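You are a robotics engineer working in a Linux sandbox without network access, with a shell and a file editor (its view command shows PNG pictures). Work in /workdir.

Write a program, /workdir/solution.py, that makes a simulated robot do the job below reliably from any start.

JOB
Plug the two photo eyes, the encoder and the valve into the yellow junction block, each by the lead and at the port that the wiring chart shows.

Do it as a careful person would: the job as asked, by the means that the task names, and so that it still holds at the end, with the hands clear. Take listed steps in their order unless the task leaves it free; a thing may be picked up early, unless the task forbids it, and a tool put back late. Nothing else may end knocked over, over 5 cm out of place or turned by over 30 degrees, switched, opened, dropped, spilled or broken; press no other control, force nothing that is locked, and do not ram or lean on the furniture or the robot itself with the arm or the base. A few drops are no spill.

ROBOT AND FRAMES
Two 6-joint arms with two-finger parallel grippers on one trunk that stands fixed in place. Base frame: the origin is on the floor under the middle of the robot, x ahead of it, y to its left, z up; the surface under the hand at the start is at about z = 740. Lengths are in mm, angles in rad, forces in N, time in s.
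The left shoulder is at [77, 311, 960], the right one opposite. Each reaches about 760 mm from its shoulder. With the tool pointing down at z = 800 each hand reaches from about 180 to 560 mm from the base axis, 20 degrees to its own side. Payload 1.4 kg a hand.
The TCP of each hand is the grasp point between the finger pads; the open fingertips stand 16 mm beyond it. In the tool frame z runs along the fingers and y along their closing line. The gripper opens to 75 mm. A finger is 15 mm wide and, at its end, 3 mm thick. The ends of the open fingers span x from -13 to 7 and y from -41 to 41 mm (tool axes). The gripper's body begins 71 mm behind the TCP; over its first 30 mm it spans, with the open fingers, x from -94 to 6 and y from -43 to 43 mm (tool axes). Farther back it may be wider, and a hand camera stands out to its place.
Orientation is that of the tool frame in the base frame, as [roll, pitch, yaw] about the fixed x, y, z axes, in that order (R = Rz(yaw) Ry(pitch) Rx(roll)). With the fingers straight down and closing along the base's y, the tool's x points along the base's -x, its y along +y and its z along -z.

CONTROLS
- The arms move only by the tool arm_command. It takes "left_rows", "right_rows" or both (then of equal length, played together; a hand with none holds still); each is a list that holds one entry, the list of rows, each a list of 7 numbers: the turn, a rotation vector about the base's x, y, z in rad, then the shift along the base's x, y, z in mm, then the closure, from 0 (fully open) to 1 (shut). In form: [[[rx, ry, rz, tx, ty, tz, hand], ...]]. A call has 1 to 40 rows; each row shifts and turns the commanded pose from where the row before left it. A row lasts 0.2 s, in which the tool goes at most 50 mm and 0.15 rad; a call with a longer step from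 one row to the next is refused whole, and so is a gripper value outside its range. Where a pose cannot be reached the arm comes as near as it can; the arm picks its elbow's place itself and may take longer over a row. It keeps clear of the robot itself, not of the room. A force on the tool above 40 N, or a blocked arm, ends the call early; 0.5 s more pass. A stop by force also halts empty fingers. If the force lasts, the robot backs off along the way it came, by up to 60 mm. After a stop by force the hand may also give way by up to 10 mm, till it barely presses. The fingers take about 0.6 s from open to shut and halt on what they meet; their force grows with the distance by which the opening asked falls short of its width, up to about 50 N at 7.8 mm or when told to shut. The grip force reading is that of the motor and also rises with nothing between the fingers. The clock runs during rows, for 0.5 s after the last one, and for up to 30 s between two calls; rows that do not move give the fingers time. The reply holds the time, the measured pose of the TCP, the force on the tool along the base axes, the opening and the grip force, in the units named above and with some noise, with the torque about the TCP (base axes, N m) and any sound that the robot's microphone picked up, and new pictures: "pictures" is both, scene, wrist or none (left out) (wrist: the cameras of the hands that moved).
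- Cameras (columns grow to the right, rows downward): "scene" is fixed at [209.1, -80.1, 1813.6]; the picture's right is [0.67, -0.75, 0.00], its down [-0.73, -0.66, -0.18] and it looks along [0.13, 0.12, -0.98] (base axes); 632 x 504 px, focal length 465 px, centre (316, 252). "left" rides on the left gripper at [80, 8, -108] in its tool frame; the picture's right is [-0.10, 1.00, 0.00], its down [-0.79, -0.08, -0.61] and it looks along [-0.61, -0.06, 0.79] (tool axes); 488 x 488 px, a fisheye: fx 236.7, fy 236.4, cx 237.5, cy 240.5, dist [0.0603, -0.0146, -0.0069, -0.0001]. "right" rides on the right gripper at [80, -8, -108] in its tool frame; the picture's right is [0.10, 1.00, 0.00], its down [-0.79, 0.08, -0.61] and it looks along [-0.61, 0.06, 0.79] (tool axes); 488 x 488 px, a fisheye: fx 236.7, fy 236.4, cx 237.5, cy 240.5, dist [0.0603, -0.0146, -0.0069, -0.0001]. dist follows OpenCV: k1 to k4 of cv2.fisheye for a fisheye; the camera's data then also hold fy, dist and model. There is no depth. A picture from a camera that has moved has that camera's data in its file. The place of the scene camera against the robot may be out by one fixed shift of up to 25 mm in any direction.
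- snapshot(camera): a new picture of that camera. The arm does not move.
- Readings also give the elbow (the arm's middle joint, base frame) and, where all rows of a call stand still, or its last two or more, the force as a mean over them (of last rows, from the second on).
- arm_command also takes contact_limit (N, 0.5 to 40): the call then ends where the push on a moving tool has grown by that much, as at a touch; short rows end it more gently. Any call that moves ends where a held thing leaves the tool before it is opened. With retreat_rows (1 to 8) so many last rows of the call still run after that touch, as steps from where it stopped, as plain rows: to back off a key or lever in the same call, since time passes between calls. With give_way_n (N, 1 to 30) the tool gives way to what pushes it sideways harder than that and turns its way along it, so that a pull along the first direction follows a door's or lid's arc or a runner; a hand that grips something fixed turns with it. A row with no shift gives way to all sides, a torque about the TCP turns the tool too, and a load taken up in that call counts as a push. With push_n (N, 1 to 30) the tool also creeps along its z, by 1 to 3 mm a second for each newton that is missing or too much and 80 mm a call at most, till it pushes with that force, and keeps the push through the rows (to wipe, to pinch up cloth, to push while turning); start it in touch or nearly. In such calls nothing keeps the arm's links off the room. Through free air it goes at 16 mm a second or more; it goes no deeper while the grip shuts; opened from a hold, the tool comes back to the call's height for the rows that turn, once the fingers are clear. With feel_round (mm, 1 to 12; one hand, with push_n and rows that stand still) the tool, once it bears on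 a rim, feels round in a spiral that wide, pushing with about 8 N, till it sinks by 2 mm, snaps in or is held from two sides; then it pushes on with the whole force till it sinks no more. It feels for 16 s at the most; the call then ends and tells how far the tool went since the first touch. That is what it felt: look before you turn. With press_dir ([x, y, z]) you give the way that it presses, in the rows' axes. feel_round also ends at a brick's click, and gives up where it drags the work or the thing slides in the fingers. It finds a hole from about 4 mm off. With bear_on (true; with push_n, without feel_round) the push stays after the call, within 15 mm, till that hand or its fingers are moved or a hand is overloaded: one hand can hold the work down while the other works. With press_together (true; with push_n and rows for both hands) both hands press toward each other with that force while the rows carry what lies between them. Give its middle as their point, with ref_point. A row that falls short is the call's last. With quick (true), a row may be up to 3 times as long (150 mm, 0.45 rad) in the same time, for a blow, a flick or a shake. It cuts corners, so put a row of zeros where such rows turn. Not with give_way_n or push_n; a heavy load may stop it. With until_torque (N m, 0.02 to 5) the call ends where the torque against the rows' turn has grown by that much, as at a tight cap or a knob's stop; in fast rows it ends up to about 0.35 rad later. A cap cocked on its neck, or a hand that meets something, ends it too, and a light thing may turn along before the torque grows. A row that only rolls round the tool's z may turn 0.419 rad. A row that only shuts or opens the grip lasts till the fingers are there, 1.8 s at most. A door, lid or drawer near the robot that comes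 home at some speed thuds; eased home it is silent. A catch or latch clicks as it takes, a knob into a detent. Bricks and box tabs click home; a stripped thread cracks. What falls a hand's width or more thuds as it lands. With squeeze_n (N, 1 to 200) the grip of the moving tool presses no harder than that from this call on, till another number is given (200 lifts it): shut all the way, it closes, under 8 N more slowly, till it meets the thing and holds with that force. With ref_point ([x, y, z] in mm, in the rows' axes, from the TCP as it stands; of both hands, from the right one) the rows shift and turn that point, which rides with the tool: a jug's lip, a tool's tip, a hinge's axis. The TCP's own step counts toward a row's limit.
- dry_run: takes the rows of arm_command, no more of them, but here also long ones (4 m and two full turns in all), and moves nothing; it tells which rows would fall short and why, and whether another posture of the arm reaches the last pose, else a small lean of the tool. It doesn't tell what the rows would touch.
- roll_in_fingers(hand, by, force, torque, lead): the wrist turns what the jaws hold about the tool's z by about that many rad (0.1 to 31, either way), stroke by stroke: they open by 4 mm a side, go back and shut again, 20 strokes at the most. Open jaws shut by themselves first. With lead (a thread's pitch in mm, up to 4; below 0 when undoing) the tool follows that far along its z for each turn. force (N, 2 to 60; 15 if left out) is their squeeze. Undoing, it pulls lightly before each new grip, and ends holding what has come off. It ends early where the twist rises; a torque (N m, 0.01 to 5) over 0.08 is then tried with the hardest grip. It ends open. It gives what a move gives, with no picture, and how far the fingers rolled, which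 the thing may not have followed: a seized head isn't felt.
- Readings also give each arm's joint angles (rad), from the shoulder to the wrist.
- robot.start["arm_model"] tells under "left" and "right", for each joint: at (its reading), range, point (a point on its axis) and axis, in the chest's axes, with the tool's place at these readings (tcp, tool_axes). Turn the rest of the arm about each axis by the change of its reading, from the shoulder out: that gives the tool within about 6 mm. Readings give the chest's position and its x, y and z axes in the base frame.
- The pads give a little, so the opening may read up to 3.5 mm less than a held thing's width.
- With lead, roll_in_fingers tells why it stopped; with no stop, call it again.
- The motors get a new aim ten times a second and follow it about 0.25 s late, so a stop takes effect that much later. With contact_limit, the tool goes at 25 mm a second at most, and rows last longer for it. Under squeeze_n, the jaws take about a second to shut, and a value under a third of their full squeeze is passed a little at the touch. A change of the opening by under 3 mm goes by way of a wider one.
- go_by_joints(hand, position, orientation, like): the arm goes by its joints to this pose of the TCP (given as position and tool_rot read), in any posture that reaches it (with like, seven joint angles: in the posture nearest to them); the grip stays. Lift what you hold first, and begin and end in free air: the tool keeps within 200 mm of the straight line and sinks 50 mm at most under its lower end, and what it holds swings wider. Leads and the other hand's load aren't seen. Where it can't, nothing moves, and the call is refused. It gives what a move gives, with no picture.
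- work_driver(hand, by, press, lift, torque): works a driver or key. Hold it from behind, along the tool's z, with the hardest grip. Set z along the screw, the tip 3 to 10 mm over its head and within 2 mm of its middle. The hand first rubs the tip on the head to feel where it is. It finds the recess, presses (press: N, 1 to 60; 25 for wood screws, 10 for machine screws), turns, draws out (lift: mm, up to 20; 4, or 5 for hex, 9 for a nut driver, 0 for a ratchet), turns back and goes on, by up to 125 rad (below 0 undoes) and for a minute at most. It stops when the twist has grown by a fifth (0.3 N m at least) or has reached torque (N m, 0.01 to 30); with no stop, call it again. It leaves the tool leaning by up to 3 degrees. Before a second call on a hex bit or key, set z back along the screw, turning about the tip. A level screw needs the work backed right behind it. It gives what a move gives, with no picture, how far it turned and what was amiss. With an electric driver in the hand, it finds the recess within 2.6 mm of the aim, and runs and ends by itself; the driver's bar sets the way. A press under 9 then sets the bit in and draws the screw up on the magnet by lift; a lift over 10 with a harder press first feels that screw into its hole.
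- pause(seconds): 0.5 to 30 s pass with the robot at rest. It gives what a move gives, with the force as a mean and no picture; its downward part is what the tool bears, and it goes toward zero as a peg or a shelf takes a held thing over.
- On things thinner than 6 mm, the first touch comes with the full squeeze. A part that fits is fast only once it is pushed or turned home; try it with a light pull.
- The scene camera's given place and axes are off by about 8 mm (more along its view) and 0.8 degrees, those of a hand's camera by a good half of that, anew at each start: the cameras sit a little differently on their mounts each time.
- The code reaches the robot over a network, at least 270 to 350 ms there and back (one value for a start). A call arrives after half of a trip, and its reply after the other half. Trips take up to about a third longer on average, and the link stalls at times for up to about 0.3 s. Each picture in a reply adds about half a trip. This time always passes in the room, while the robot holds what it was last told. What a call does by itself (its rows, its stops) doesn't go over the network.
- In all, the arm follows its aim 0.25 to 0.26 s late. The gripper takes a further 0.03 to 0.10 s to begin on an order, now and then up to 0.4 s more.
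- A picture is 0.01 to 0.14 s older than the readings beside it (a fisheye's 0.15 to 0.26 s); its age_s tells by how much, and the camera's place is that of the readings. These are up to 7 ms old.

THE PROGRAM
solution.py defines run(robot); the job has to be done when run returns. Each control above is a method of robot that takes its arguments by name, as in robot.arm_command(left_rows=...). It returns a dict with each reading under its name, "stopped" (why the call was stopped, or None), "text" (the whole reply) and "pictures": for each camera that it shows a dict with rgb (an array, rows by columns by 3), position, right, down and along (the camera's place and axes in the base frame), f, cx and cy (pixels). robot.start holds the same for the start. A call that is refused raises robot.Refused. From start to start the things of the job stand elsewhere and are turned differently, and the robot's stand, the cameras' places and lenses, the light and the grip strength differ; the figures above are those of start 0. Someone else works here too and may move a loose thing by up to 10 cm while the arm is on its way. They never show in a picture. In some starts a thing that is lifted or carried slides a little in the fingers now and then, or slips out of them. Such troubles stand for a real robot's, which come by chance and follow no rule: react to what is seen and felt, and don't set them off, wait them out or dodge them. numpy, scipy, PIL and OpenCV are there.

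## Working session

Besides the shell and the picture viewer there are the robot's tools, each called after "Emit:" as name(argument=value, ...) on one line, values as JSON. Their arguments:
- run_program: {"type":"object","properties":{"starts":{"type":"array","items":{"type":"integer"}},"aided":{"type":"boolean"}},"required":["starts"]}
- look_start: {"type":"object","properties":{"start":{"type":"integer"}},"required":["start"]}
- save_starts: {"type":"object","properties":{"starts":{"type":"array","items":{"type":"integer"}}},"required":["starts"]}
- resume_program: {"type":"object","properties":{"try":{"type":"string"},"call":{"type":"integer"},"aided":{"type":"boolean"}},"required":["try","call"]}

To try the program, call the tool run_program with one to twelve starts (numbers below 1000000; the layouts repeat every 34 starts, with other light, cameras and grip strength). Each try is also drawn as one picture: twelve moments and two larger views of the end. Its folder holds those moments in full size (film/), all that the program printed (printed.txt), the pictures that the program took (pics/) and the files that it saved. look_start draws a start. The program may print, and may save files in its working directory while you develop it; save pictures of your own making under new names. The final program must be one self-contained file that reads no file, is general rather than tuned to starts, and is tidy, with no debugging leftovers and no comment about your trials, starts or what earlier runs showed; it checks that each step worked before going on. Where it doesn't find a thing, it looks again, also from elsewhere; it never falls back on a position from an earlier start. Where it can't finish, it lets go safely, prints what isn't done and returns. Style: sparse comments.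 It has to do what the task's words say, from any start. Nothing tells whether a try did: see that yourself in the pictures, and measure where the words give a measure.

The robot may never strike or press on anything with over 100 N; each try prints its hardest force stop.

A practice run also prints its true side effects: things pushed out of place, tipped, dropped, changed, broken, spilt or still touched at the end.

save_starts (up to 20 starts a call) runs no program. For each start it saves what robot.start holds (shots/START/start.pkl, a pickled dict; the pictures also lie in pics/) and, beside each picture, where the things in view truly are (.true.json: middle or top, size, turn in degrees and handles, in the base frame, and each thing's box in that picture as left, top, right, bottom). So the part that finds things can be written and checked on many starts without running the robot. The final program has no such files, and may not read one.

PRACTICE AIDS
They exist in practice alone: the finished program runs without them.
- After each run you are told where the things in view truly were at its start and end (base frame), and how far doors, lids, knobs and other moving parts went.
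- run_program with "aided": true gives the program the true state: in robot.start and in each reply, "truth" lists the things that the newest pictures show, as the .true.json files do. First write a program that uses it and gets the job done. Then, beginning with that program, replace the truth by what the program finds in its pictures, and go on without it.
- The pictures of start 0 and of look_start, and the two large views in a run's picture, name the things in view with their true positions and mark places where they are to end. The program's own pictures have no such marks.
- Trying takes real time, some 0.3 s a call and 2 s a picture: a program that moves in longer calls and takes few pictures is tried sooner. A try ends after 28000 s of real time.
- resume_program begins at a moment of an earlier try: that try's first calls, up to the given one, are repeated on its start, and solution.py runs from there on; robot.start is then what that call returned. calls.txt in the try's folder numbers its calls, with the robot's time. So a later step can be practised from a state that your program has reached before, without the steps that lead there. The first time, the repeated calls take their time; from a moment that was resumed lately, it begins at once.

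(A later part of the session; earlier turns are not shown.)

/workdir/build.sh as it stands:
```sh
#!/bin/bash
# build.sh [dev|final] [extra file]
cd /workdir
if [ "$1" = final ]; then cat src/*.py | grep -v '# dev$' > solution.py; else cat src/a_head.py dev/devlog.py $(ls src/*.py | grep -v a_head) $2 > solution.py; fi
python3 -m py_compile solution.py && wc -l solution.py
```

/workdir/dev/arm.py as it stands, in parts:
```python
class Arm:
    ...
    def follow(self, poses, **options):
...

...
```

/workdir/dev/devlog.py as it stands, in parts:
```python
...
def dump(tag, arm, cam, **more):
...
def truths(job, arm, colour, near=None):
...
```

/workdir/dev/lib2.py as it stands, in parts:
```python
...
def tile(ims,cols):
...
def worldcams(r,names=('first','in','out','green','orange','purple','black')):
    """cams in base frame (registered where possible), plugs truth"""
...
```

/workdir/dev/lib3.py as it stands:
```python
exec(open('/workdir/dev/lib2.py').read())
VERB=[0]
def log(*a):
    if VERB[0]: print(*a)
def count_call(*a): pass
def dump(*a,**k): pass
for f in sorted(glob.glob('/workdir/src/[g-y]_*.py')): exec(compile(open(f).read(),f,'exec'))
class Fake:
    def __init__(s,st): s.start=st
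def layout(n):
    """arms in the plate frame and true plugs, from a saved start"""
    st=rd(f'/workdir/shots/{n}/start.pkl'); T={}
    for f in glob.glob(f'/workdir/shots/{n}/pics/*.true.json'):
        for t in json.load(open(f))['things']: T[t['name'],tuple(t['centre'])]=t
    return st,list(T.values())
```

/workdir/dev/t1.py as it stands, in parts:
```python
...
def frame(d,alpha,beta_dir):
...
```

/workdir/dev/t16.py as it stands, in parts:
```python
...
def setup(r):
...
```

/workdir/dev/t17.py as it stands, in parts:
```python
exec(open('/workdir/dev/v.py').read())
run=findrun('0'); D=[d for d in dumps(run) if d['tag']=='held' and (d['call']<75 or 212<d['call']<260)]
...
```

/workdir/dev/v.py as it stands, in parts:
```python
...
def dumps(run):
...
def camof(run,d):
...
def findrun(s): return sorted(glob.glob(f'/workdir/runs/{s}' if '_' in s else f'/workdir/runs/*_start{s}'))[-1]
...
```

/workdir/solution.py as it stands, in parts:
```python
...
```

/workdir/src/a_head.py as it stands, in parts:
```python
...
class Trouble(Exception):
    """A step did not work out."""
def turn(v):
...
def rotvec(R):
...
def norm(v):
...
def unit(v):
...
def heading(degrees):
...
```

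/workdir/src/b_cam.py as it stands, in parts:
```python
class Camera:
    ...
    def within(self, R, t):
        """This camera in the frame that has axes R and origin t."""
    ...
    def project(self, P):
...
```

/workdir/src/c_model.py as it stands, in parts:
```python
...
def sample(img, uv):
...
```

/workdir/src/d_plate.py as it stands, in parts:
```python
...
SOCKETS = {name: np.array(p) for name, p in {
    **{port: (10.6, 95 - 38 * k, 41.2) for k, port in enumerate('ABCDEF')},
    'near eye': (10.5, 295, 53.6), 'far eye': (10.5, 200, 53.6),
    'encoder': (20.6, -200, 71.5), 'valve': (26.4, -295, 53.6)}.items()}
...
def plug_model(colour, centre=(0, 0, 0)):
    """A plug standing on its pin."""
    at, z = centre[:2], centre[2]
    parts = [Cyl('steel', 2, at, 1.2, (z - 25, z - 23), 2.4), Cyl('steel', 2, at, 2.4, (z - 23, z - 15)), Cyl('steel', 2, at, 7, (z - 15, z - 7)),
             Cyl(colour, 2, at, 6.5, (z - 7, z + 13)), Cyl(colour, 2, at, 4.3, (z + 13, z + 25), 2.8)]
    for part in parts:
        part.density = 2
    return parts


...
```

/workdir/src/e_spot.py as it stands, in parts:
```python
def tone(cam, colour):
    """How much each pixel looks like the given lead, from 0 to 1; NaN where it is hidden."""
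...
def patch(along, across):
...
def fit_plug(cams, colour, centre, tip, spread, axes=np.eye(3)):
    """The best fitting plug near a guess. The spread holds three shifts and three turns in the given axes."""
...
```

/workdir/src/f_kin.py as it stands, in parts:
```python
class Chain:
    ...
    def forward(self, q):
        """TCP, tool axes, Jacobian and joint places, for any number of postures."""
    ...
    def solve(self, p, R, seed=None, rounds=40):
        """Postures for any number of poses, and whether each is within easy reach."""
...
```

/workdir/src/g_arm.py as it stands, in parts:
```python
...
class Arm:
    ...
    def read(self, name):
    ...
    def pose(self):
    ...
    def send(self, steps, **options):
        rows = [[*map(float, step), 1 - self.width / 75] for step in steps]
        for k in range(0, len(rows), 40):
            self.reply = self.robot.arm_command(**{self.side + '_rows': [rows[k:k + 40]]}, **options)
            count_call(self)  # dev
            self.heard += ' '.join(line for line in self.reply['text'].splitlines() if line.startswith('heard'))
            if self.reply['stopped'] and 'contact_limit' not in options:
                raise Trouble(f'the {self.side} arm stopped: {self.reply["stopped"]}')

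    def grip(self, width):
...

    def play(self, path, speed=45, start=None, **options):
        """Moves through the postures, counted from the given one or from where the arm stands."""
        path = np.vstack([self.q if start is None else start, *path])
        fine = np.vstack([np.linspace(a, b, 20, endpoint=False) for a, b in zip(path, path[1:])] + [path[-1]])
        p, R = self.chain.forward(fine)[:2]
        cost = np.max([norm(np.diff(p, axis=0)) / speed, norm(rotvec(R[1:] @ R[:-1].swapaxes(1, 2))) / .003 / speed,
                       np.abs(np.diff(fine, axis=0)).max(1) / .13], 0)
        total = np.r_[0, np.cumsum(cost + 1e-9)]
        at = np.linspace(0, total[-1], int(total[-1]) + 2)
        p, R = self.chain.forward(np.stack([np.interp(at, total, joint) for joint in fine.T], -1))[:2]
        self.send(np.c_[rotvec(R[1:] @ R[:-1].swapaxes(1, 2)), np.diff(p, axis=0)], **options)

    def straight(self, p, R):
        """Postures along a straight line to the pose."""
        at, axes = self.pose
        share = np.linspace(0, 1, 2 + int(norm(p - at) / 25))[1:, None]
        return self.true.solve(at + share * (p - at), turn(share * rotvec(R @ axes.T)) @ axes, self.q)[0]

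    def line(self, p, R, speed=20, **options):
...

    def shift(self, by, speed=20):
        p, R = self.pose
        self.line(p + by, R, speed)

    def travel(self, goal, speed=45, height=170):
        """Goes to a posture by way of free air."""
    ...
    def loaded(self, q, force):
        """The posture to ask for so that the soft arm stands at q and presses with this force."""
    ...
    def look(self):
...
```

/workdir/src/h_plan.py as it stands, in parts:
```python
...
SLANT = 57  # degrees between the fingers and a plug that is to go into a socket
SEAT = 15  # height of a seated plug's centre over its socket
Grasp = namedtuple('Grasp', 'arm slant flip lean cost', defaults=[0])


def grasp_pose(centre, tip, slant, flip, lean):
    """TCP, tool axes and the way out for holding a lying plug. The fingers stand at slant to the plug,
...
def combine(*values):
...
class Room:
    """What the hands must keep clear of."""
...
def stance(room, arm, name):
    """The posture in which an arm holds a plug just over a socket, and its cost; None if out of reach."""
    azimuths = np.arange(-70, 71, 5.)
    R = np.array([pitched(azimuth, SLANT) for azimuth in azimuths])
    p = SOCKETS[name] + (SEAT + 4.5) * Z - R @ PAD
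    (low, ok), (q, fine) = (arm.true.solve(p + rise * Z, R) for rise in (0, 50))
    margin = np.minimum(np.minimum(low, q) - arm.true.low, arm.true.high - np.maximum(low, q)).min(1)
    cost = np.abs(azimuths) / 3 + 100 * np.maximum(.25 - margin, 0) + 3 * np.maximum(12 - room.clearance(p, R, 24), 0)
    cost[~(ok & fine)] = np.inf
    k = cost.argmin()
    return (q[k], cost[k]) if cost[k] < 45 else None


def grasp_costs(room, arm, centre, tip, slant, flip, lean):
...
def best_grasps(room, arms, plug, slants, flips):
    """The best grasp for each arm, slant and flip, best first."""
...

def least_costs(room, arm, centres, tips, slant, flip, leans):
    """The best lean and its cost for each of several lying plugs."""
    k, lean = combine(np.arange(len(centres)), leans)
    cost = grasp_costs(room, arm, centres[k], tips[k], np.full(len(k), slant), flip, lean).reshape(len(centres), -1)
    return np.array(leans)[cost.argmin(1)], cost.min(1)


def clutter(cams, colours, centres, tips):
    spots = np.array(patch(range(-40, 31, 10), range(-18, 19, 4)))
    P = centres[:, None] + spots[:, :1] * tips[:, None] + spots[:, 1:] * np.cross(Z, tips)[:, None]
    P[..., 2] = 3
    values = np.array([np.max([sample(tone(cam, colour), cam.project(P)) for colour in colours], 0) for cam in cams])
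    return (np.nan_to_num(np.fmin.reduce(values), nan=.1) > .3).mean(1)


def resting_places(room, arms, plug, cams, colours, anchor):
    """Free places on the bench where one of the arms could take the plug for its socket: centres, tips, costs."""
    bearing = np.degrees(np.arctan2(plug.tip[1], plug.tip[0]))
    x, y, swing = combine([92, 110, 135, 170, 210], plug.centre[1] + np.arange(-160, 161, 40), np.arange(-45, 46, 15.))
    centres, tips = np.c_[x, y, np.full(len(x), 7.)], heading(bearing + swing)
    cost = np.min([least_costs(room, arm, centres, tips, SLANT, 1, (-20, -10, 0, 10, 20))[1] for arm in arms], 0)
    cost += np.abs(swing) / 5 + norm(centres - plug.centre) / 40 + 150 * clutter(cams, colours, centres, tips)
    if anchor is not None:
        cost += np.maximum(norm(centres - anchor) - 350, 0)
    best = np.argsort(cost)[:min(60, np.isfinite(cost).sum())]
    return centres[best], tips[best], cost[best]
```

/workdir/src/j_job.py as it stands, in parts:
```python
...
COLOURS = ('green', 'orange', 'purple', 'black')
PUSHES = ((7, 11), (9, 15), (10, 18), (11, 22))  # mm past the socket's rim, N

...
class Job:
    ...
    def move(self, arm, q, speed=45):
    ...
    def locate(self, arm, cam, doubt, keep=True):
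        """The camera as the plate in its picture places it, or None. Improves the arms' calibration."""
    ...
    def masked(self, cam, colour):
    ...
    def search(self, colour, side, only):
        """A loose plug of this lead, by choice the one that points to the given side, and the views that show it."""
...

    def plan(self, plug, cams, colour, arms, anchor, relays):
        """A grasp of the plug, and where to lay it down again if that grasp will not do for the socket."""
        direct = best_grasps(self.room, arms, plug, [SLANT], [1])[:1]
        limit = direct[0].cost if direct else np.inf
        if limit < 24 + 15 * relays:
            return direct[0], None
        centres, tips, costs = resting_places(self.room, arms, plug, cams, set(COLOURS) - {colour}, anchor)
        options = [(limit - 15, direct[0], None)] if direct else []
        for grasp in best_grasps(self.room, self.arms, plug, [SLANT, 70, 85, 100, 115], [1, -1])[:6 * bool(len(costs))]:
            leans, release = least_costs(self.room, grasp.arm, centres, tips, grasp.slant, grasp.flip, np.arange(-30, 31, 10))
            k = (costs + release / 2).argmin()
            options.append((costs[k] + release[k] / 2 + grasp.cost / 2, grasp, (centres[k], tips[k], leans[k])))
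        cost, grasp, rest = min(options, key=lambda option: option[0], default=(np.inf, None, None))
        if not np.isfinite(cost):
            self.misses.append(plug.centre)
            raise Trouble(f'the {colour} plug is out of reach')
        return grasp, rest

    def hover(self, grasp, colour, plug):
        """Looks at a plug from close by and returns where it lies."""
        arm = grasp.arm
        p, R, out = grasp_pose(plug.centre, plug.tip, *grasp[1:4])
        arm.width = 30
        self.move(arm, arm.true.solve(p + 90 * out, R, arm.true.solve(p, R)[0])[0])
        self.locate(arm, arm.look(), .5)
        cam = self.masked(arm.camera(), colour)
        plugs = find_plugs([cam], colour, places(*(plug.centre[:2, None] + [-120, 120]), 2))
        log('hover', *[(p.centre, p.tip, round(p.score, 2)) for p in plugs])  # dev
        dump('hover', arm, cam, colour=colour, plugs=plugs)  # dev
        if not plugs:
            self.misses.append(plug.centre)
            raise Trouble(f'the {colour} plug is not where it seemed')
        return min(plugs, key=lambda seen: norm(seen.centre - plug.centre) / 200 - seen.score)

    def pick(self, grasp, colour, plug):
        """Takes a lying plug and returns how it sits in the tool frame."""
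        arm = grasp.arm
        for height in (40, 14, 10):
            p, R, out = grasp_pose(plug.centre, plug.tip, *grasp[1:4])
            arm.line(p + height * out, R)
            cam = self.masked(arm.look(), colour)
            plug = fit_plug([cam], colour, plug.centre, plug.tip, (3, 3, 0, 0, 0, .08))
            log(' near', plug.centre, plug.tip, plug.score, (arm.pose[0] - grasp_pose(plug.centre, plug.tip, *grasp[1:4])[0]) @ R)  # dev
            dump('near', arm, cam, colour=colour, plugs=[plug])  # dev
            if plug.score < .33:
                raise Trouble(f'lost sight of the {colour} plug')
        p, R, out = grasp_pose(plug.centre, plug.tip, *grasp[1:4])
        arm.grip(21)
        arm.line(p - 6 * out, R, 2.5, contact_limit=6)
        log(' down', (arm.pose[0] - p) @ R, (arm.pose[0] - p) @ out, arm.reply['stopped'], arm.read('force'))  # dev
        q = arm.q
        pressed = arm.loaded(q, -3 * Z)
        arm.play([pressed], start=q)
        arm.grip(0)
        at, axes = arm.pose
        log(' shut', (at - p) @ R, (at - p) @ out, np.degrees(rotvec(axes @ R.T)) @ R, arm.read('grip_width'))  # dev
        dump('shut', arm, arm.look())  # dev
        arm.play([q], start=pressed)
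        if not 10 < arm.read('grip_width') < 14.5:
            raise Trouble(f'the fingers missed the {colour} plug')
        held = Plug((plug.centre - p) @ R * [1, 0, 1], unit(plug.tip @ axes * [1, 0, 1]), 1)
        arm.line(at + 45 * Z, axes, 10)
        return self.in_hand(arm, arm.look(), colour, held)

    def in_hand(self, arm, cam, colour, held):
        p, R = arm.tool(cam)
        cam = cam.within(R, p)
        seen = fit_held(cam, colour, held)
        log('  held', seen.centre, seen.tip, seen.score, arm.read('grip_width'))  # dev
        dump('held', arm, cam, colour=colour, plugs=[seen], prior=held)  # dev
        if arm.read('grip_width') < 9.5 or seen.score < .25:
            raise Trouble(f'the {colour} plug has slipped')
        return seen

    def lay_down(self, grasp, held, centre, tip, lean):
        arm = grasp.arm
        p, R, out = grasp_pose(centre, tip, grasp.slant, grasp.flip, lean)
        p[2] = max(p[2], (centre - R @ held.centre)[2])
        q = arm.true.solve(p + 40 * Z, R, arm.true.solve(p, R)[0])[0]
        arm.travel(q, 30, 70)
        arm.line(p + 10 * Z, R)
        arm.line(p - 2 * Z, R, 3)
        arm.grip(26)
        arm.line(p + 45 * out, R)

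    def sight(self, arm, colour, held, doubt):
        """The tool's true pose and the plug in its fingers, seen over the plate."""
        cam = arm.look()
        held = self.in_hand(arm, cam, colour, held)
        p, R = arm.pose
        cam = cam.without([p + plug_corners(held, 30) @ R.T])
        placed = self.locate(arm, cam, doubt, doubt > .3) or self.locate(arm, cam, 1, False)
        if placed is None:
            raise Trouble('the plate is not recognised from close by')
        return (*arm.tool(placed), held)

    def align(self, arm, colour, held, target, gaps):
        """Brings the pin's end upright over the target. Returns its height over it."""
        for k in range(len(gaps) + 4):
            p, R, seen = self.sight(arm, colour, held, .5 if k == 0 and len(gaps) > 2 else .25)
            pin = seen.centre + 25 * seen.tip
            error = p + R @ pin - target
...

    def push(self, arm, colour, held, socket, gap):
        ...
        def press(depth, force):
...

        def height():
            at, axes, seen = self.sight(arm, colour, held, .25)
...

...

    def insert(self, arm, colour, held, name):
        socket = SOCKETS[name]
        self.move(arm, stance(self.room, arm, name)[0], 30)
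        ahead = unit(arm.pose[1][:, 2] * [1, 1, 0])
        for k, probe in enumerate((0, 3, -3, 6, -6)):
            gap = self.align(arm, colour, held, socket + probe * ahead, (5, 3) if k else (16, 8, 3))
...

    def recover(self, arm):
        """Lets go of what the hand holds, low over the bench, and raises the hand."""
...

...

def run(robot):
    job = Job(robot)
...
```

Emit:
resume_program(try="runs/014_start0", call=40, aided=true)

```text
start 0: the program ran to its end; ended at 176 s after 44 calls; force stops 4, the hardest at 71 N; side effects: test green lead a is still touched; picture: runs/015_start0/film.png
truly, at the start (base frame, mm): orange lead middle [632.0, -25.0, 744.0]; orange plug middle [644.0, 232.0, 747.0], turned 173.0 degrees; orange plug middle [628.0, -282.0, 747.0], turned -1.0 degrees; green lead middle [550.0, -54.0, 743.0]; green plug middle [556.0, 206.0, 747.0], turned -1.0 degrees; green plug middle [543.0, -313.0, 747.0], turned 178.0 degrees; purple lead middle [678.0, 94.0, 743.0]; purple plug middle [695.0, 353.0, 747.0], turned 176.0 degrees; purple plug middle [662.0, -165.0, 747.0], turned -3.0 degrees; black lead middle [620.0, 56.0, 744.0]; black plug middle [630.0, 314.0, 746.0], turned -5.0 degrees; black plug middle [611.0, -203.0, 747.0], turned -180.0 degrees
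truly, at the end (base frame, mm): orange lead middle [632.0, -25.0, 744.0]; orange plug middle [644.0, 232.0, 747.0], turned 173.0 degrees; orange plug middle [628.0, -282.0, 747.0], turned -1.0 degrees; green lead middle [532.0, 58.0, 815.0]; green plug middle [449.0, 201.0, 845.0], turned -20.0 degrees; green plug middle [539.0, -164.0, 747.0], turned -7.0 degrees; purple lead middle [678.0, 94.0, 743.0]; purple plug middle [695.0, 353.0, 747.0], turned 176.0 degrees; purple plug middle [662.0, -165.0, 747.0], turned -3.0 degrees; black lead middle [620.0, 56.0, 744.0]; black plug middle [630.0, 314.0, 746.0], turned -5.0 degrees; black plug middle [611.0, -203.0, 747.0], turned -180.0 degrees
nt since the first touch: [3.3, -0.1, -8.6]', 'heard: snap', 'stops so far: 1, the hardest at 41 N', 'stopped in row 10 (left hand): the force on the tool passed its limit at 41 N (the readings are from after the stop); the commanded pose is now the measured one']) (array([453., 200., 808.]), 7, [-9.88, 0.12, 5.2])
   up (None, ['heard: pop', 'stops so far: 1, the hardest at 41 N']) (array([451., 201., 838.]), 6, [0.43, 0.19, -1.04])
start (-3, 0) (array([448., 200., 819.]), 7, [0.01, 0.05, -0.92])
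   133.2 ('stopped in row 10 (left hand): the force on the tool passed its limit at 71 N (the readings are from after the stop); the commanded pose is now the measured one', ['the left tool went since the first touch: [-1.7, 0.5, -7.9]', 'heard: snap', 'stops so far: 2, the hardest at 71 N', 'stopped in row 10 (left hand): the force on the tool passed its limit at 71 N (the readings are from after the stop); the commanded pose is now the measured one']) (array([450., 201., 808.]), 4, [5.79, -1.12, -4.92])
   up (None, ['heard: pop', 'stops so far: 2, the hardest at 71 N']) (array([448., 202., 840.]), 3, [0.28, 0.11, -1.47])
start (4, 1) (array([455., 201., 819.]), 3, [-0.54, -0.54, 0.76])
   151.2 ('stopped in row 9 (left hand): the force on the tool passed its limit at 44 N (the readings are from after the stop); the commanded pose is now the measured one', ['the left tool went since the first touch: [0.1, -0.3, -0.1]', 'stops so far: 3, the hardest at 71 N', 'stopped in row 9 (left hand): the force on the tool passed its limit at 44 N (the readings are from after the stop); the commanded pose is now the measured one']) (array([460., 199., 811.]), 5, [0.41, -0.02, -1.28])
   up (None, ['stops so far: 3, the hardest at 71 N']) (array([459., 200., 846.]), 5, [0.43, -0.13, -1.34])
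start (0, 0) (array([451., 199., 820.]), 4, [0.41, 0.58, -0.8])
   170.6 ('stopped in row 10 (left hand): the force on the tool passed its limit at 45 N (the readings are from after the stop); the commanded pose is now the measured one', ['the left tool went since the first touch: [-1.0, 1.7, -6.9]', 'heard: snap', 'stops so far: 4, the hardest at 71 N', 'stopped in row 10 (left hand): the force on the tool passed its limit at 45 N (the readings are from after the stop); the commanded pose is now the measured one']) (array([450., 201., 809.]), 3, [3.86, -0.13, -4.18])
   up (None, ['heard: pop', 'stops so far: 4, the hardest at 71 N']) (array([449., 201., 845.]), 3, [0.39, 0.18, -1.55])
```

```bash
cd /workdir
cat > dev/t19.py <<'E'
exec(open('/workdir/dev/v.py').read())
run=findrun('014_start0'); ims=[]
for lo,hi,dn in ((30,36,.8),(36,50,.8),(50,70,1.5),(215,226,3.4)):
    acc=[]
    for d in [d for d in dumps(run) if d['tag']=='held' and lo<d['call']<=hi]:
        cam=camof(run,d); g=Plug(*d['plugs'][0]); n=np.cross(g.tip,Y); s,t=np.meshgrid(np.arange(30,-32,-1/14),np.arange(-11,11,1/14),indexing='ij')
        P=g.centre+dn*n+s[...,None]*g.tip+t[...,None]*np.cross(n,g.tip); uv=cam.project(P).astype(np.float32)
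        acc.append(cv2.remap(cam.image,uv[...,0],uv[...,1],cv2.INTER_CUBIC))
    im=gam(np.mean(acc,0),.55)
    for k in range(-30,31): im[max(0,(30-k)*14),:(30 if k%5==0 else 12)]=(255,255,0); 
    for k in range(-30,31,5): im[max(0,(30-k)*14),::6]=(255,0,0); cv2.putText(im,str(k),(32,(30-k)*14),0,.4,(255,255,0))
    for k in (-7,-2.5,2.5,7): im[::6,int((11+k)*14)]=(255,0,0)
    ims.append(im)
wr('a',tile(ims,4))
E
OMP_NUM_THREADS=1 python3 dev/t19.py
```

```text
(no output)
```

View /workdir/view/a.png

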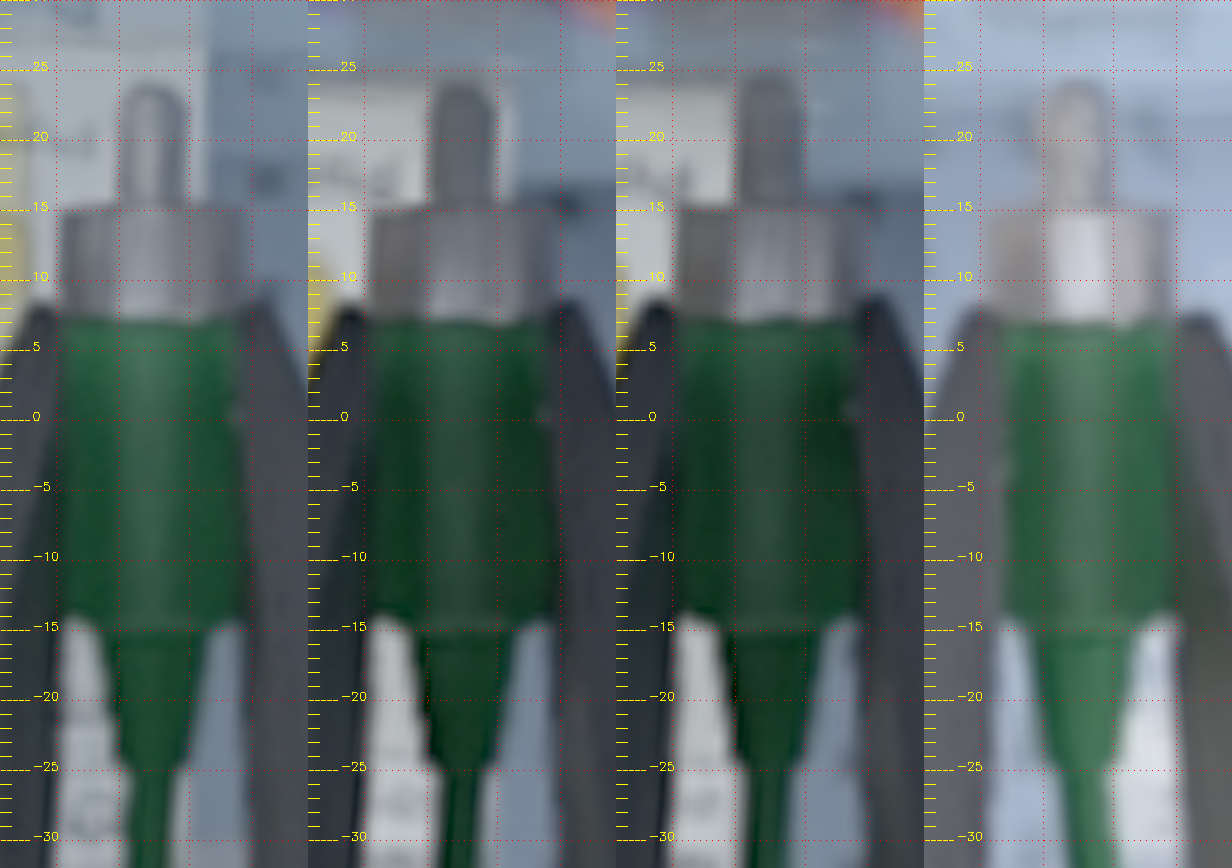

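```bash
cd /workdir; python3 - <<'E'
p='src/d_plate.py'; s=open(p).read()
a=s.index("    parts = [Cyl('steel', 2, at, 1.2"); b=s.index("    for part in parts:\n        part.density")
s=s[:a]+'''    parts = [Cyl('steel', 2, at, 1.3, (z - 23.8, z - 22.3), 2.4), Cyl('steel', 2, at, 2.4, (z - 22.3, z - 15)),
             Cyl('steel', 2, at, 6.8, (z - 15, z - 7)), Cyl(colour, 2, at, 6.3, (z - 7, z + 14.3)), Cyl(colour, 2, at, 4, (z + 14.3, z + 25), 2.4)]
'''+s[b:]
open(p,'w').write(s)

p='src/f_kin.py'; s=open(p).read()
s=s.rstrip('\n')+'''

    def nearest(self, p, R, seed):
        """Postures that reach the positions, with the tool as near to its axes as the joints allow."""
        q = self.solve(p, R, seed)[0]
        for _ in range(3):
            at, _, J, _ = self.forward(q)
            q[..., :3] += np.clip(np.linalg.solve(J[..., :3, :3], (p - at)[..., None])[..., 0], -.05, .05)
            q = np.clip(q, self.low - .05, self.high + .05)
        return q


'''
open(p,'w').write(s)

p='src/g_arm.py'; s=open(p).read()
a=s.index("    def straight(self, p, R):"); b=s.index("    def shift(self")
s=s[:a]+'''    def line(self, p, R, speed=20):
        at, axes = self.pose
        share = np.linspace(0, 1, 2 + int(norm(p - at) / 25))[1:, None]
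        self.play(self.true.nearest(at + share * (p - at), turn(share * rotvec(R @ axes.T)) @ axes, self.q), speed)

'''+s[b:]
s=s.replace(" and 'contact_limit' not in options","").replace("def play(self, path, speed=45, start=None, **options):","def play(self, path, speed=45, start=None):").replace("np.diff(p, axis=0)], **options)","np.diff(p, axis=0)])")
open(p,'w').write(s)

p='src/h_plan.py'; s=open(p).read()
a=s.index("def least_costs(")
s=s[:a]+'''def clutter(cams, colours, centres, tips):
    """What share of the bench around each lying plug other leads cover."""
    spots = np.array(patch(range(-40, 31, 10), range(-16, 17, 2)))
    P = centres[:, None] + spots[:, :1] * tips[:, None] + spots[:, 1:] * np.cross(Z, tips)[:, None]
    P[..., 2] = 2
    values = np.array([np.max([sample(tone(cam, colour), cam.project(P)) for colour in colours], 0) for cam in cams])
    return (np.nan_to_num(np.fmin.reduce(values)) > .3).mean(1)


def resting_places(plug, cams, colours, anchor):
    """Places on the bench where the plug could be laid: centres, tips and costs."""
    x, y, bearing = combine([95, 115, 140, 175, 215], plug.centre[1] + np.arange(-250, 251, 50), np.arange(45, 121, 15.))
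    centres = np.tile(np.c_[x, y, np.full(len(x), 7.)], (2, 1))
    tips = heading(np.r_[bearing, -bearing])
    tail = (plug.centre - 300 * plug.tip if anchor is None else anchor) * [1, 1, 0]
    swing, twist = (np.degrees(np.arccos(np.clip((tips * way).sum(1), -1, 1))) for way in (unit(centres - tail), plug.tip))
    cost = swing / 5 + twist / 10 + norm(centres - plug.centre) / 25 + np.maximum(250 - norm(centres - tail), 0) / 5
    cost += 200 * clutter(cams, colours, centres, tips)
    if anchor is not None:
        cost += np.maximum(norm(centres - tail) - 380, 0)
    keep = (swing < 75) & (twist < 120) & (np.abs(centres[:, 1]) < 480) & (cost < 70)
    return centres[keep], tips[keep], cost[keep]


def plan_pick(room, arms, inserting, plug, resting):
    """A grasp of the plug and, unless it will do for the socket, where to set the plug down for a better one."""
    options = [(grasp.cost, grasp, None) for grasp in best_grasps(room, inserting, plug, [SLANT], [1])]
    if options and options[0][0] < 18:
        return options[0][1:]
    centres, tips, costs = resting()
    k, leans = combine(np.arange(len(costs)), np.arange(-20, 21, 10))
    centres, tips, costs = centres[k], tips[k], costs[k]

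    def consider(grasps, totals):
        best = np.argsort(totals)[:80]
        for grasp in grasps[:5]:
            total = totals[best] + grasp_costs(room, grasp.arm, centres[best], tips[best], grasp.slant, grasp.flip, leans[best]) / 2
            k = best[total.argmin()]
            options.append((total.min() / 2 + grasp.cost / 2 + 8, grasp, Rest(centres[k], tips[k], leans[k])))

    for arm in inserting if len(costs) else ():
        consider(best_grasps(room, [arm], plug, SLANTS, [1]), costs + 1.5 * grasp_costs(room, arm, centres, tips, SLANT, 1, leans))
    if len(costs) and min([option[0] for option in options], default=np.inf) > 60:
        again = np.min([grasp_costs(room, arm, centres, tips, 85, 1, leans) for arm in inserting], 0)
        others = [grasp for grasp in best_grasps(room, arms, plug, SLANTS, [1, -1]) if grasp.flip < 0 or grasp.arm not in inserting]
        consider(others, costs + again + 60)
    cost, grasp, rest = min(options, key=lambda option: option[0], default=(np.inf, None, None))
    log('plan', cost, grasp and grasp.arm.side, grasp and np.array(grasp[1:]), rest and np.r_[rest.centre[:2], np.degrees(np.arctan2(rest.tip[1], rest.tip[0])), rest.lean])  # dev
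    if not np.isfinite(cost):
        raise Trouble('the plug is out of reach')
    return grasp, rest


'''
s=s.replace("SEAT = 15 ","SLANTS = [SLANT, 70, 85, 100, 115]\nSEAT = 15 ").replace("Grasp = namedtuple('Grasp', 'arm slant flip lean cost', defaults=[0])","Grasp = namedtuple('Grasp', 'arm slant flip lean cost', defaults=[0])\nRest = namedtuple('Rest', 'centre tip lean')")
open(p,'w').write(s)

p='src/j_job.py'; s=open(p).read()
a=s.index("    def plan(self"); b=s.index("    def hover(self")
s=s[:a]+s[b:]
a=s.index("    def pick(self"); b=s.index("    def in_hand(self")
s=s[:a]+'''    def follow(self, grasp, colour, plug):
        """Where the plug lies now, seen between the fingertips."""
        arm = grasp.arm
        cam = self.masked(arm.look(), colour)
        plug = fit_plug([cam], colour, plug.centre, plug.tip, (3, 3, 0, 0, 0, .08))
        log(' near', plug.centre, plug.tip, plug.score, (arm.pose[0] - grasp_pose(plug.centre, plug.tip, *grasp[1:4])[0]) @ arm.pose[1])  # dev
        dump('near', arm, cam, colour=colour, plugs=[plug])  # dev
        if plug.score < .33:
            raise Trouble(f'lost sight of the {colour} plug')
        return plug

    def pick(self, grasp, colour, plug):
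        """Takes a lying plug and returns how it sits in the tool frame."""
        for height in (40, 14, 10):
            p, R, out = grasp_pose(plug.centre, plug.tip, *grasp[1:4])
            grasp.arm.line(p + height * out, R)
            plug = self.follow(grasp, colour, plug)
        grasp.arm.grip(21)
        return self.clasp(grasp, colour, plug)

    def clasp(self, grasp, colour, plug):
        arm = grasp.arm
        p, R, out = grasp_pose(plug.centre, plug.tip, *grasp[1:4])
        arm.line(p - 2 * out, R, 3)
        log(' down', (arm.pose[0] - p) @ R, (arm.pose[0] - p) @ out, arm.read('force'))  # dev
        q = arm.q
        pressed = arm.loaded(q, -3 * Z)
        arm.play([pressed], 5, q)
        arm.grip(0)
        at, axes = arm.pose
        log(' shut', (at - p) @ R, (at - p) @ out, np.degrees(rotvec(axes @ R.T)) @ R, arm.read('grip_width'), arm.read('force'))  # dev
        dump('shut', arm, arm.look()); log('  ', truths(self, arm, colour, plug.centre))  # dev
        arm.play([q], 5, pressed)
        if not 10 < arm.read('grip_width') < 14.5:
            raise Trouble(f'the fingers missed the {colour} plug')
        held = Plug((plug.centre - p) @ R * [1, 0, 1], unit(plug.tip @ axes * [1, 0, 1]), 1)
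        arm.line(at + 35 * Z, axes, 10)
        return self.in_hand(arm, arm.look(), colour, held)

'''+s[b:]
a=s.index("    def lay_down(self"); b=s.index("    def sight(self")
s=s[:a]+'''    def set_down(self, grasp, held, rest):
        arm = grasp.arm
        p, R, _ = grasp_pose(rest.centre, rest.tip, grasp.slant, grasp.flip, rest.lean)
        p[2] = max(p[2], (rest.centre - R @ held.centre)[2])
        arm.travel(arm.true.solve(p + 40 * Z, R, arm.true.solve(p, R)[0])[0], 30, 60)
        arm.line(p + 10 * Z, R)
        arm.line(p - 1.5 * Z, R, 3)

    def regrasp(self, grasp, colour, held, rest):
        """Swings the hand to the slant for the socket while its half open fingers fence the plug in."""
        arm = grasp.arm
        arm.grip(17)
        p, R = arm.pose
        plug = Plug((p + R @ held.centre) * [1, 1, 0] + 7 * Z, unit(R @ held.tip * [1, 1, 0]), 1)
        p, R, _ = grasp_pose(plug.centre, plug.tip, np.linspace(grasp.slant, SLANT, 7), 1, np.full(7, rest.lean))
        arm.play(arm.true.nearest(p + Z, R, arm.q), 25)
        grasp = Grasp(arm, SLANT, 1, rest.lean)
        return self.clasp(grasp, colour, self.follow(grasp, colour, plug))

    def let_go(self, arm):
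        arm.grip(26)
        arm.shift(50 * unit(Z - arm.pose[1][:, 2]))

'''+s[b:]
s=s.replace("pin = seen.centre + 25 * seen.tip","pin = seen.centre + 24 * seen.tip")
a=s.index("        def height():"); b=s.index("    def insert(self")
s=s[:a]+'''        def offset():
            at, axes, seen = self.sight(arm, colour, held, .9, False)
            log(' push', at + axes @ seen.centre - socket, axes @ seen.tip, arm.pose[0] - p, arm.read('force'), arm.heard, truths(self, arm, colour, socket))  # dev
            return at + axes @ seen.centre - socket

        start = asked = arm.q
        p, R = arm.pose
        arm.heard = ''
        try:
            for step in ((.5, 0), (2, 3), (4, 6)):
                press(*step)
            if offset()[2] > 22.8:
                return False
            for step in PUSHES:
                if 'snap' not in arm.heard:
                    press(*step)
            seat = offset() - SEAT * Z
            return 'snap' in arm.heard and abs(seat[2]) < 2 and norm(seat) < 12
        finally:
            arm.play([arm.q], 10, asked)

'''+s[b:]
s=s.replace("PUSHES = ((7, 11), (9, 15), (10, 18), (11, 22))","PUSHES = ((6, 10), (8, 14), (9, 18), (10, 22))")
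s=s.replace("def sight(self, arm, colour, held, doubt):","def sight(self, arm, colour, held, doubt, keep):").replace("self.locate(arm, cam, doubt, doubt > .3) or","self.locate(arm, cam, doubt, keep) or")
s=s.replace("self.sight(arm, colour, held, .5 if k == 0 and len(gaps) > 2 else .25)","self.sight(arm, colour, held, *((.5, True) if k == 0 and len(gaps) > 2 else (.25, False)))")
s=s.replace("(0, 3, -3, 6, -6)","(0, -2.5, 2.5, -5, 5)")
a=s.index("    def recover(self"); b=s.index("def run(robot)")
s=s[:a]+'''    def recover(self, arm, laid):
        """Puts a held plug back where it was taken, and raises the hand."""
        if arm.width == 0 and arm.read('grip_width') > 9.5 and arm.pose[0][2] > 40:
            arm.shift(30 * Z, 10)
            arm.travel(laid[0], 30)
            arm.line(*laid[1], 5)
        if arm.pose[0][2] < 120:
            self.let_go(arm)

    def connect(self, colour, name, other):
        """Brings one plug of a lead into the named socket; its other plug is for the other socket."""
        inserting = [arm for arm in self.arms if stance(self.room, arm, name)]
        anchor = SOCKETS[other] if other in self.room.seated else None
        side = 1 if SOCKETS[name][1] > SOCKETS[other][1] else -1
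        self.misses, laid = [], None
        for _ in range(5):
            try:
                plug, cams = self.search(colour, side, anchor is not None)
                for _ in range(3):
                    grasp, rest = plan_pick(self.room, self.arms, inserting, plug, lambda: resting_places(plug, cams, set(COLOURS) - {colour}, anchor))
                    plug, before = self.hover(grasp, colour, plug), plug
                    if norm(plug.centre - before.centre) < 20 and plug.tip @ before.tip > .96:
                        break
                arm = grasp.arm
                held = self.pick(grasp, colour, plug)
                laid = arm.q, (arm.pose[0] - 33 * Z, arm.pose[1])
                if rest:
                    self.set_down(grasp, held, rest)
                    if grasp.flip < 0 or arm not in inserting:
                        self.let_go(arm)
                        continue
                    held = self.regrasp(grasp, colour, held, rest)
                    laid = arm.q, (arm.pose[0] - 33 * Z, arm.pose[1])
                self.insert(arm, colour, held, name)
                say(colour, name, 'in')  # dev
                return
            except Trouble as trouble:
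                say(colour, name, trouble)  # dev
                for arm in self.arms:
                    self.recover(arm, laid)


'''+s[b:]
s=s.replace("        if not plugs:\n            self.misses.append(plug.centre)","        plugs = [seen for seen in plugs if seen.score > .5]\n        if not plugs:\n            self.misses.append(plug.centre)")
open(p,'w').write(s)
E
cat > dev/t20.py <<'E'
exec(open('/workdir/dev/t16.py').read().split("if __name__")[0])
VERB[0]=1
for r in [RUNS[k] for k in ((0,3,9),(6,7,11))[int(sys.argv[1])]]:
    arms,P,o=setup(r); room=Room(); print(r[-2:],o)
    C,_,(Rp,oo)=worldcams(r,('first',)); cams=[c.within(Rp,oo) for c in C.values()]
    for col,pl in P:
        t0=time.time(); print(col[0],pl.centre[:2].round(),end=' ')
        try: plan_pick(room,arms,[arms[int(pl.tip[1]<0)]],pl,lambda:resting_places(pl,cams,set(COLOURS)-{col},None))
        except Trouble as e: print(e)
    print('%.1fs'%(time.time()-t0))
E
(OMP_NUM_THREADS=1 python3 dev/t20.py 0 > /tmp/o0 2>&1 & OMP_NUM_THREADS=1 python3 dev/t20.py 1 > /tmp/o1 2>&1; wait); cat /tmp/o0 /tmp/o1 | sed -e 's/  */ /g' -e 's/\([0-9]\.[0-9]\)[0-9]*/\1/g' | tail -60
```

```text
38 [ 492.3 -101.3 740. ]
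g [ 95. 190.] plan 27.3 left [115. 1. -5. 9.] [ 95. 390.4 90. -10. ]
g [ 177. -314.] plan 27.0 right [70. 1. 25. 27.7] [ 95. -314.3 -90. 0. ]
o [126. 391.] plan 18.4 left [ 85. 1. -10. 11.7] [ 95. 440.5 75. 0. ]
o [ 211. -118.] plan 25.0 right [70. 1. 25. 25.5] [ 115. -218.3 -75. 0. ]
p [243. 202.] plan 70.4 left [115. 1. -40. 91.6] [ 95. 401.7 90. -10. ]
p [ 257. -318.] plan 66.9 right [85. 1. 40. 87.6] [ 115. -368.2 -90. 10. ]
b [210. 306.] plan 39.3 left [ 85. 1. -30. 48.9] [ 95. 455.6 75. 0. ]
b [ 138. -208.] plan 22.4 right [70. 1. 20. 20.5] [ 115. -208.4 -75. 0. ]
1.5s
46 [330.9 -50.7 740. ]
g [109. 251.] g [ 106. -268.] o [160. 354.] o [ 196. -165.] p [238. 248.] plan 12.2 left [100. 1. 0. 2.5] [215. 347.7 90. 0. ]
p [ 299. -264.] plan 19.0 right [115. 1. 10. 14.] [ 215. -264.1 -90. 0. ]
b [143. 184.] b [ 192. -334.] 0.0s
63 [491.4 15.0 740. ]
g [104. 268.] g [ 100. -252.] plan 25.0 right [100. 1. 5. 7.5] [ 115. -401.5 -90. 10. ]
o [209. 216.] plan 27.1 left [100. 1. -25. 27.5] [ 95. 366.2 90. 0. ]
o [ 208. -301.] plan 46.3 right [100. 1. 30. 47.5] [ 115. -401.0 -90. 10. ]
p [267. 118.] plan 70.6 left [100. 1. -45. 109.6] [ 95. 368.2 90. 0. ]
p [ 142. -381.] plan 26.9 right [70. 1. 25. 25.5] [ 115. -430.9 -75. 0. ]
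b [169. 277.] plan 20.3 left [100. 1. -15. 17.5] [ 95. 376.5 90. 0. ]
b [ 159. -242.] plan 33.1 right [100. 1. 20. 22.5] [ 115. -392.4 -90. 10. ]
1.6s
56 [490.3 -8.9 740. ]
g [102. 265.] plan 20.0 left [ 70. 1. -15. 15.5] [115. 314.5 75. 0. ]
g [ 124. -254.] plan 19.0 right [70. 1. 10. 13.4] [ 140. -254.1 -60. 0. ]
o [294. 225.] plan 97.7 left [ 85. 1. -55. 146.] [115. 375.4 90. -10. ]
o [ 194. -281.] plan 34.3 right [115. 1. 20. 24.] [ 115. -331.1 -90. 10. ]
p [230. 348.] plan 55.2 left [ 85. 1. -35. 66.] [115. 397.5 90. -10. ]
p [ 261. -165.] plan 69.2 right [115. 1. 40. 89.] [ 115. -365.0 -90. 10. ]
b [142. 344.] plan 19.2 left [ 70. 1. -15. 15.5] [115. 344.1 75. 0. ]
b [ 144. -176.] plan 24.1 right [85. 1. 20. 21.] [ 95. -425.8 -90. 0. ]
1.6s
57 [434.4 -10.7 740. ]
g [ 91. 262.] g [ 120. -256.] o [112. 380.] o [ 196. -130.] plan 21.4 right [100. 1. 15. 17.5] [ 140. -329.9 -90. 0. ]
p [336. 301.] plan 78.7 left [ 85. 1. -50. 126.] [ 95. 450.9 105. 0. ]
p [ 239. -205.] plan 25.2 right [115. 1. 20. 24.] [ 95. -354.8 -105. 0. ]
b [144. 303.] b [ 168. -213.] 0.1s
67 [489.8 57.7 740. ]
g [ 93. 204.] plan 13.9 left [70. 1. -5. 5.5] [ 95. 353.9 90. 0. ]
g [ 101. -315.] plan 17.2 right [85. 1. 5. 6.] [ 95. -465.2 -75. 0. ]
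o [144. 379.] plan 18.6 left [ 70. 1. -15. 15.5] [ 95. 379.1 90. 0. ]
o [ 191. -139.] plan 58.1 right [115. 1. 30. 49.] [ 140. -388.5 -90. 20. ]
p [257. 238.] plan 56.9 left [ 85. 1. -40. 86.] [ 95. 338.5 90. 0. ]
p [ 225. -280.] plan 47.9 right [115. 1. 30. 49.] [ 115. -430.0 -90. 10. ]
b [142. 301.] b [ 120. -218.] plan 27.0 right [85. 1. 15. 20.4] [ 95. -467.5 -75. 0. ]
1.6s
```

```bash
cd /workdir; python3 - <<'E'
p='src/j_job.py'; s=open(p).read()
s=s.replace("inserting = [arm for arm in self.arms if stance(self.room, arm, name)]","inserting = {arm: pose for arm in self.arms if (pose := stance(self.room, arm, name))}")
s=s.replace("self.insert(arm, colour, held, name)","self.insert(arm, colour, held, name, inserting[arm])").replace("def insert(self, arm, colour, held, name):","def insert(self, arm, colour, held, name, pose):")
s=s.replace("self.move(arm, stance(self.room, arm, name)[0], 30)","self.move(arm, arm.true.solve(*pose)[0], 30)")
s=s.replace("plan_pick(self.room, self.arms, inserting, plug,","plan_pick(self.room, self.arms, list(inserting), plug,")
open(p,'w').write(s)
p='src/h_plan.py'; s=open(p).read()
s=s.replace("    return (q[k], cost[k]) if cost[k] < 45 else None","    return (p[k] + 50 * Z, R[k]) if cost[k] < 30 else None").replace('"""The posture in which an arm holds a plug just over a socket, and its cost; None if out of reach."""','"""The pose in which an arm holds a plug over a socket; None if that is out of its reach."""')
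open(p,'w').write(s)
E
./build.sh dev
```

```text
1218 solution.py
```

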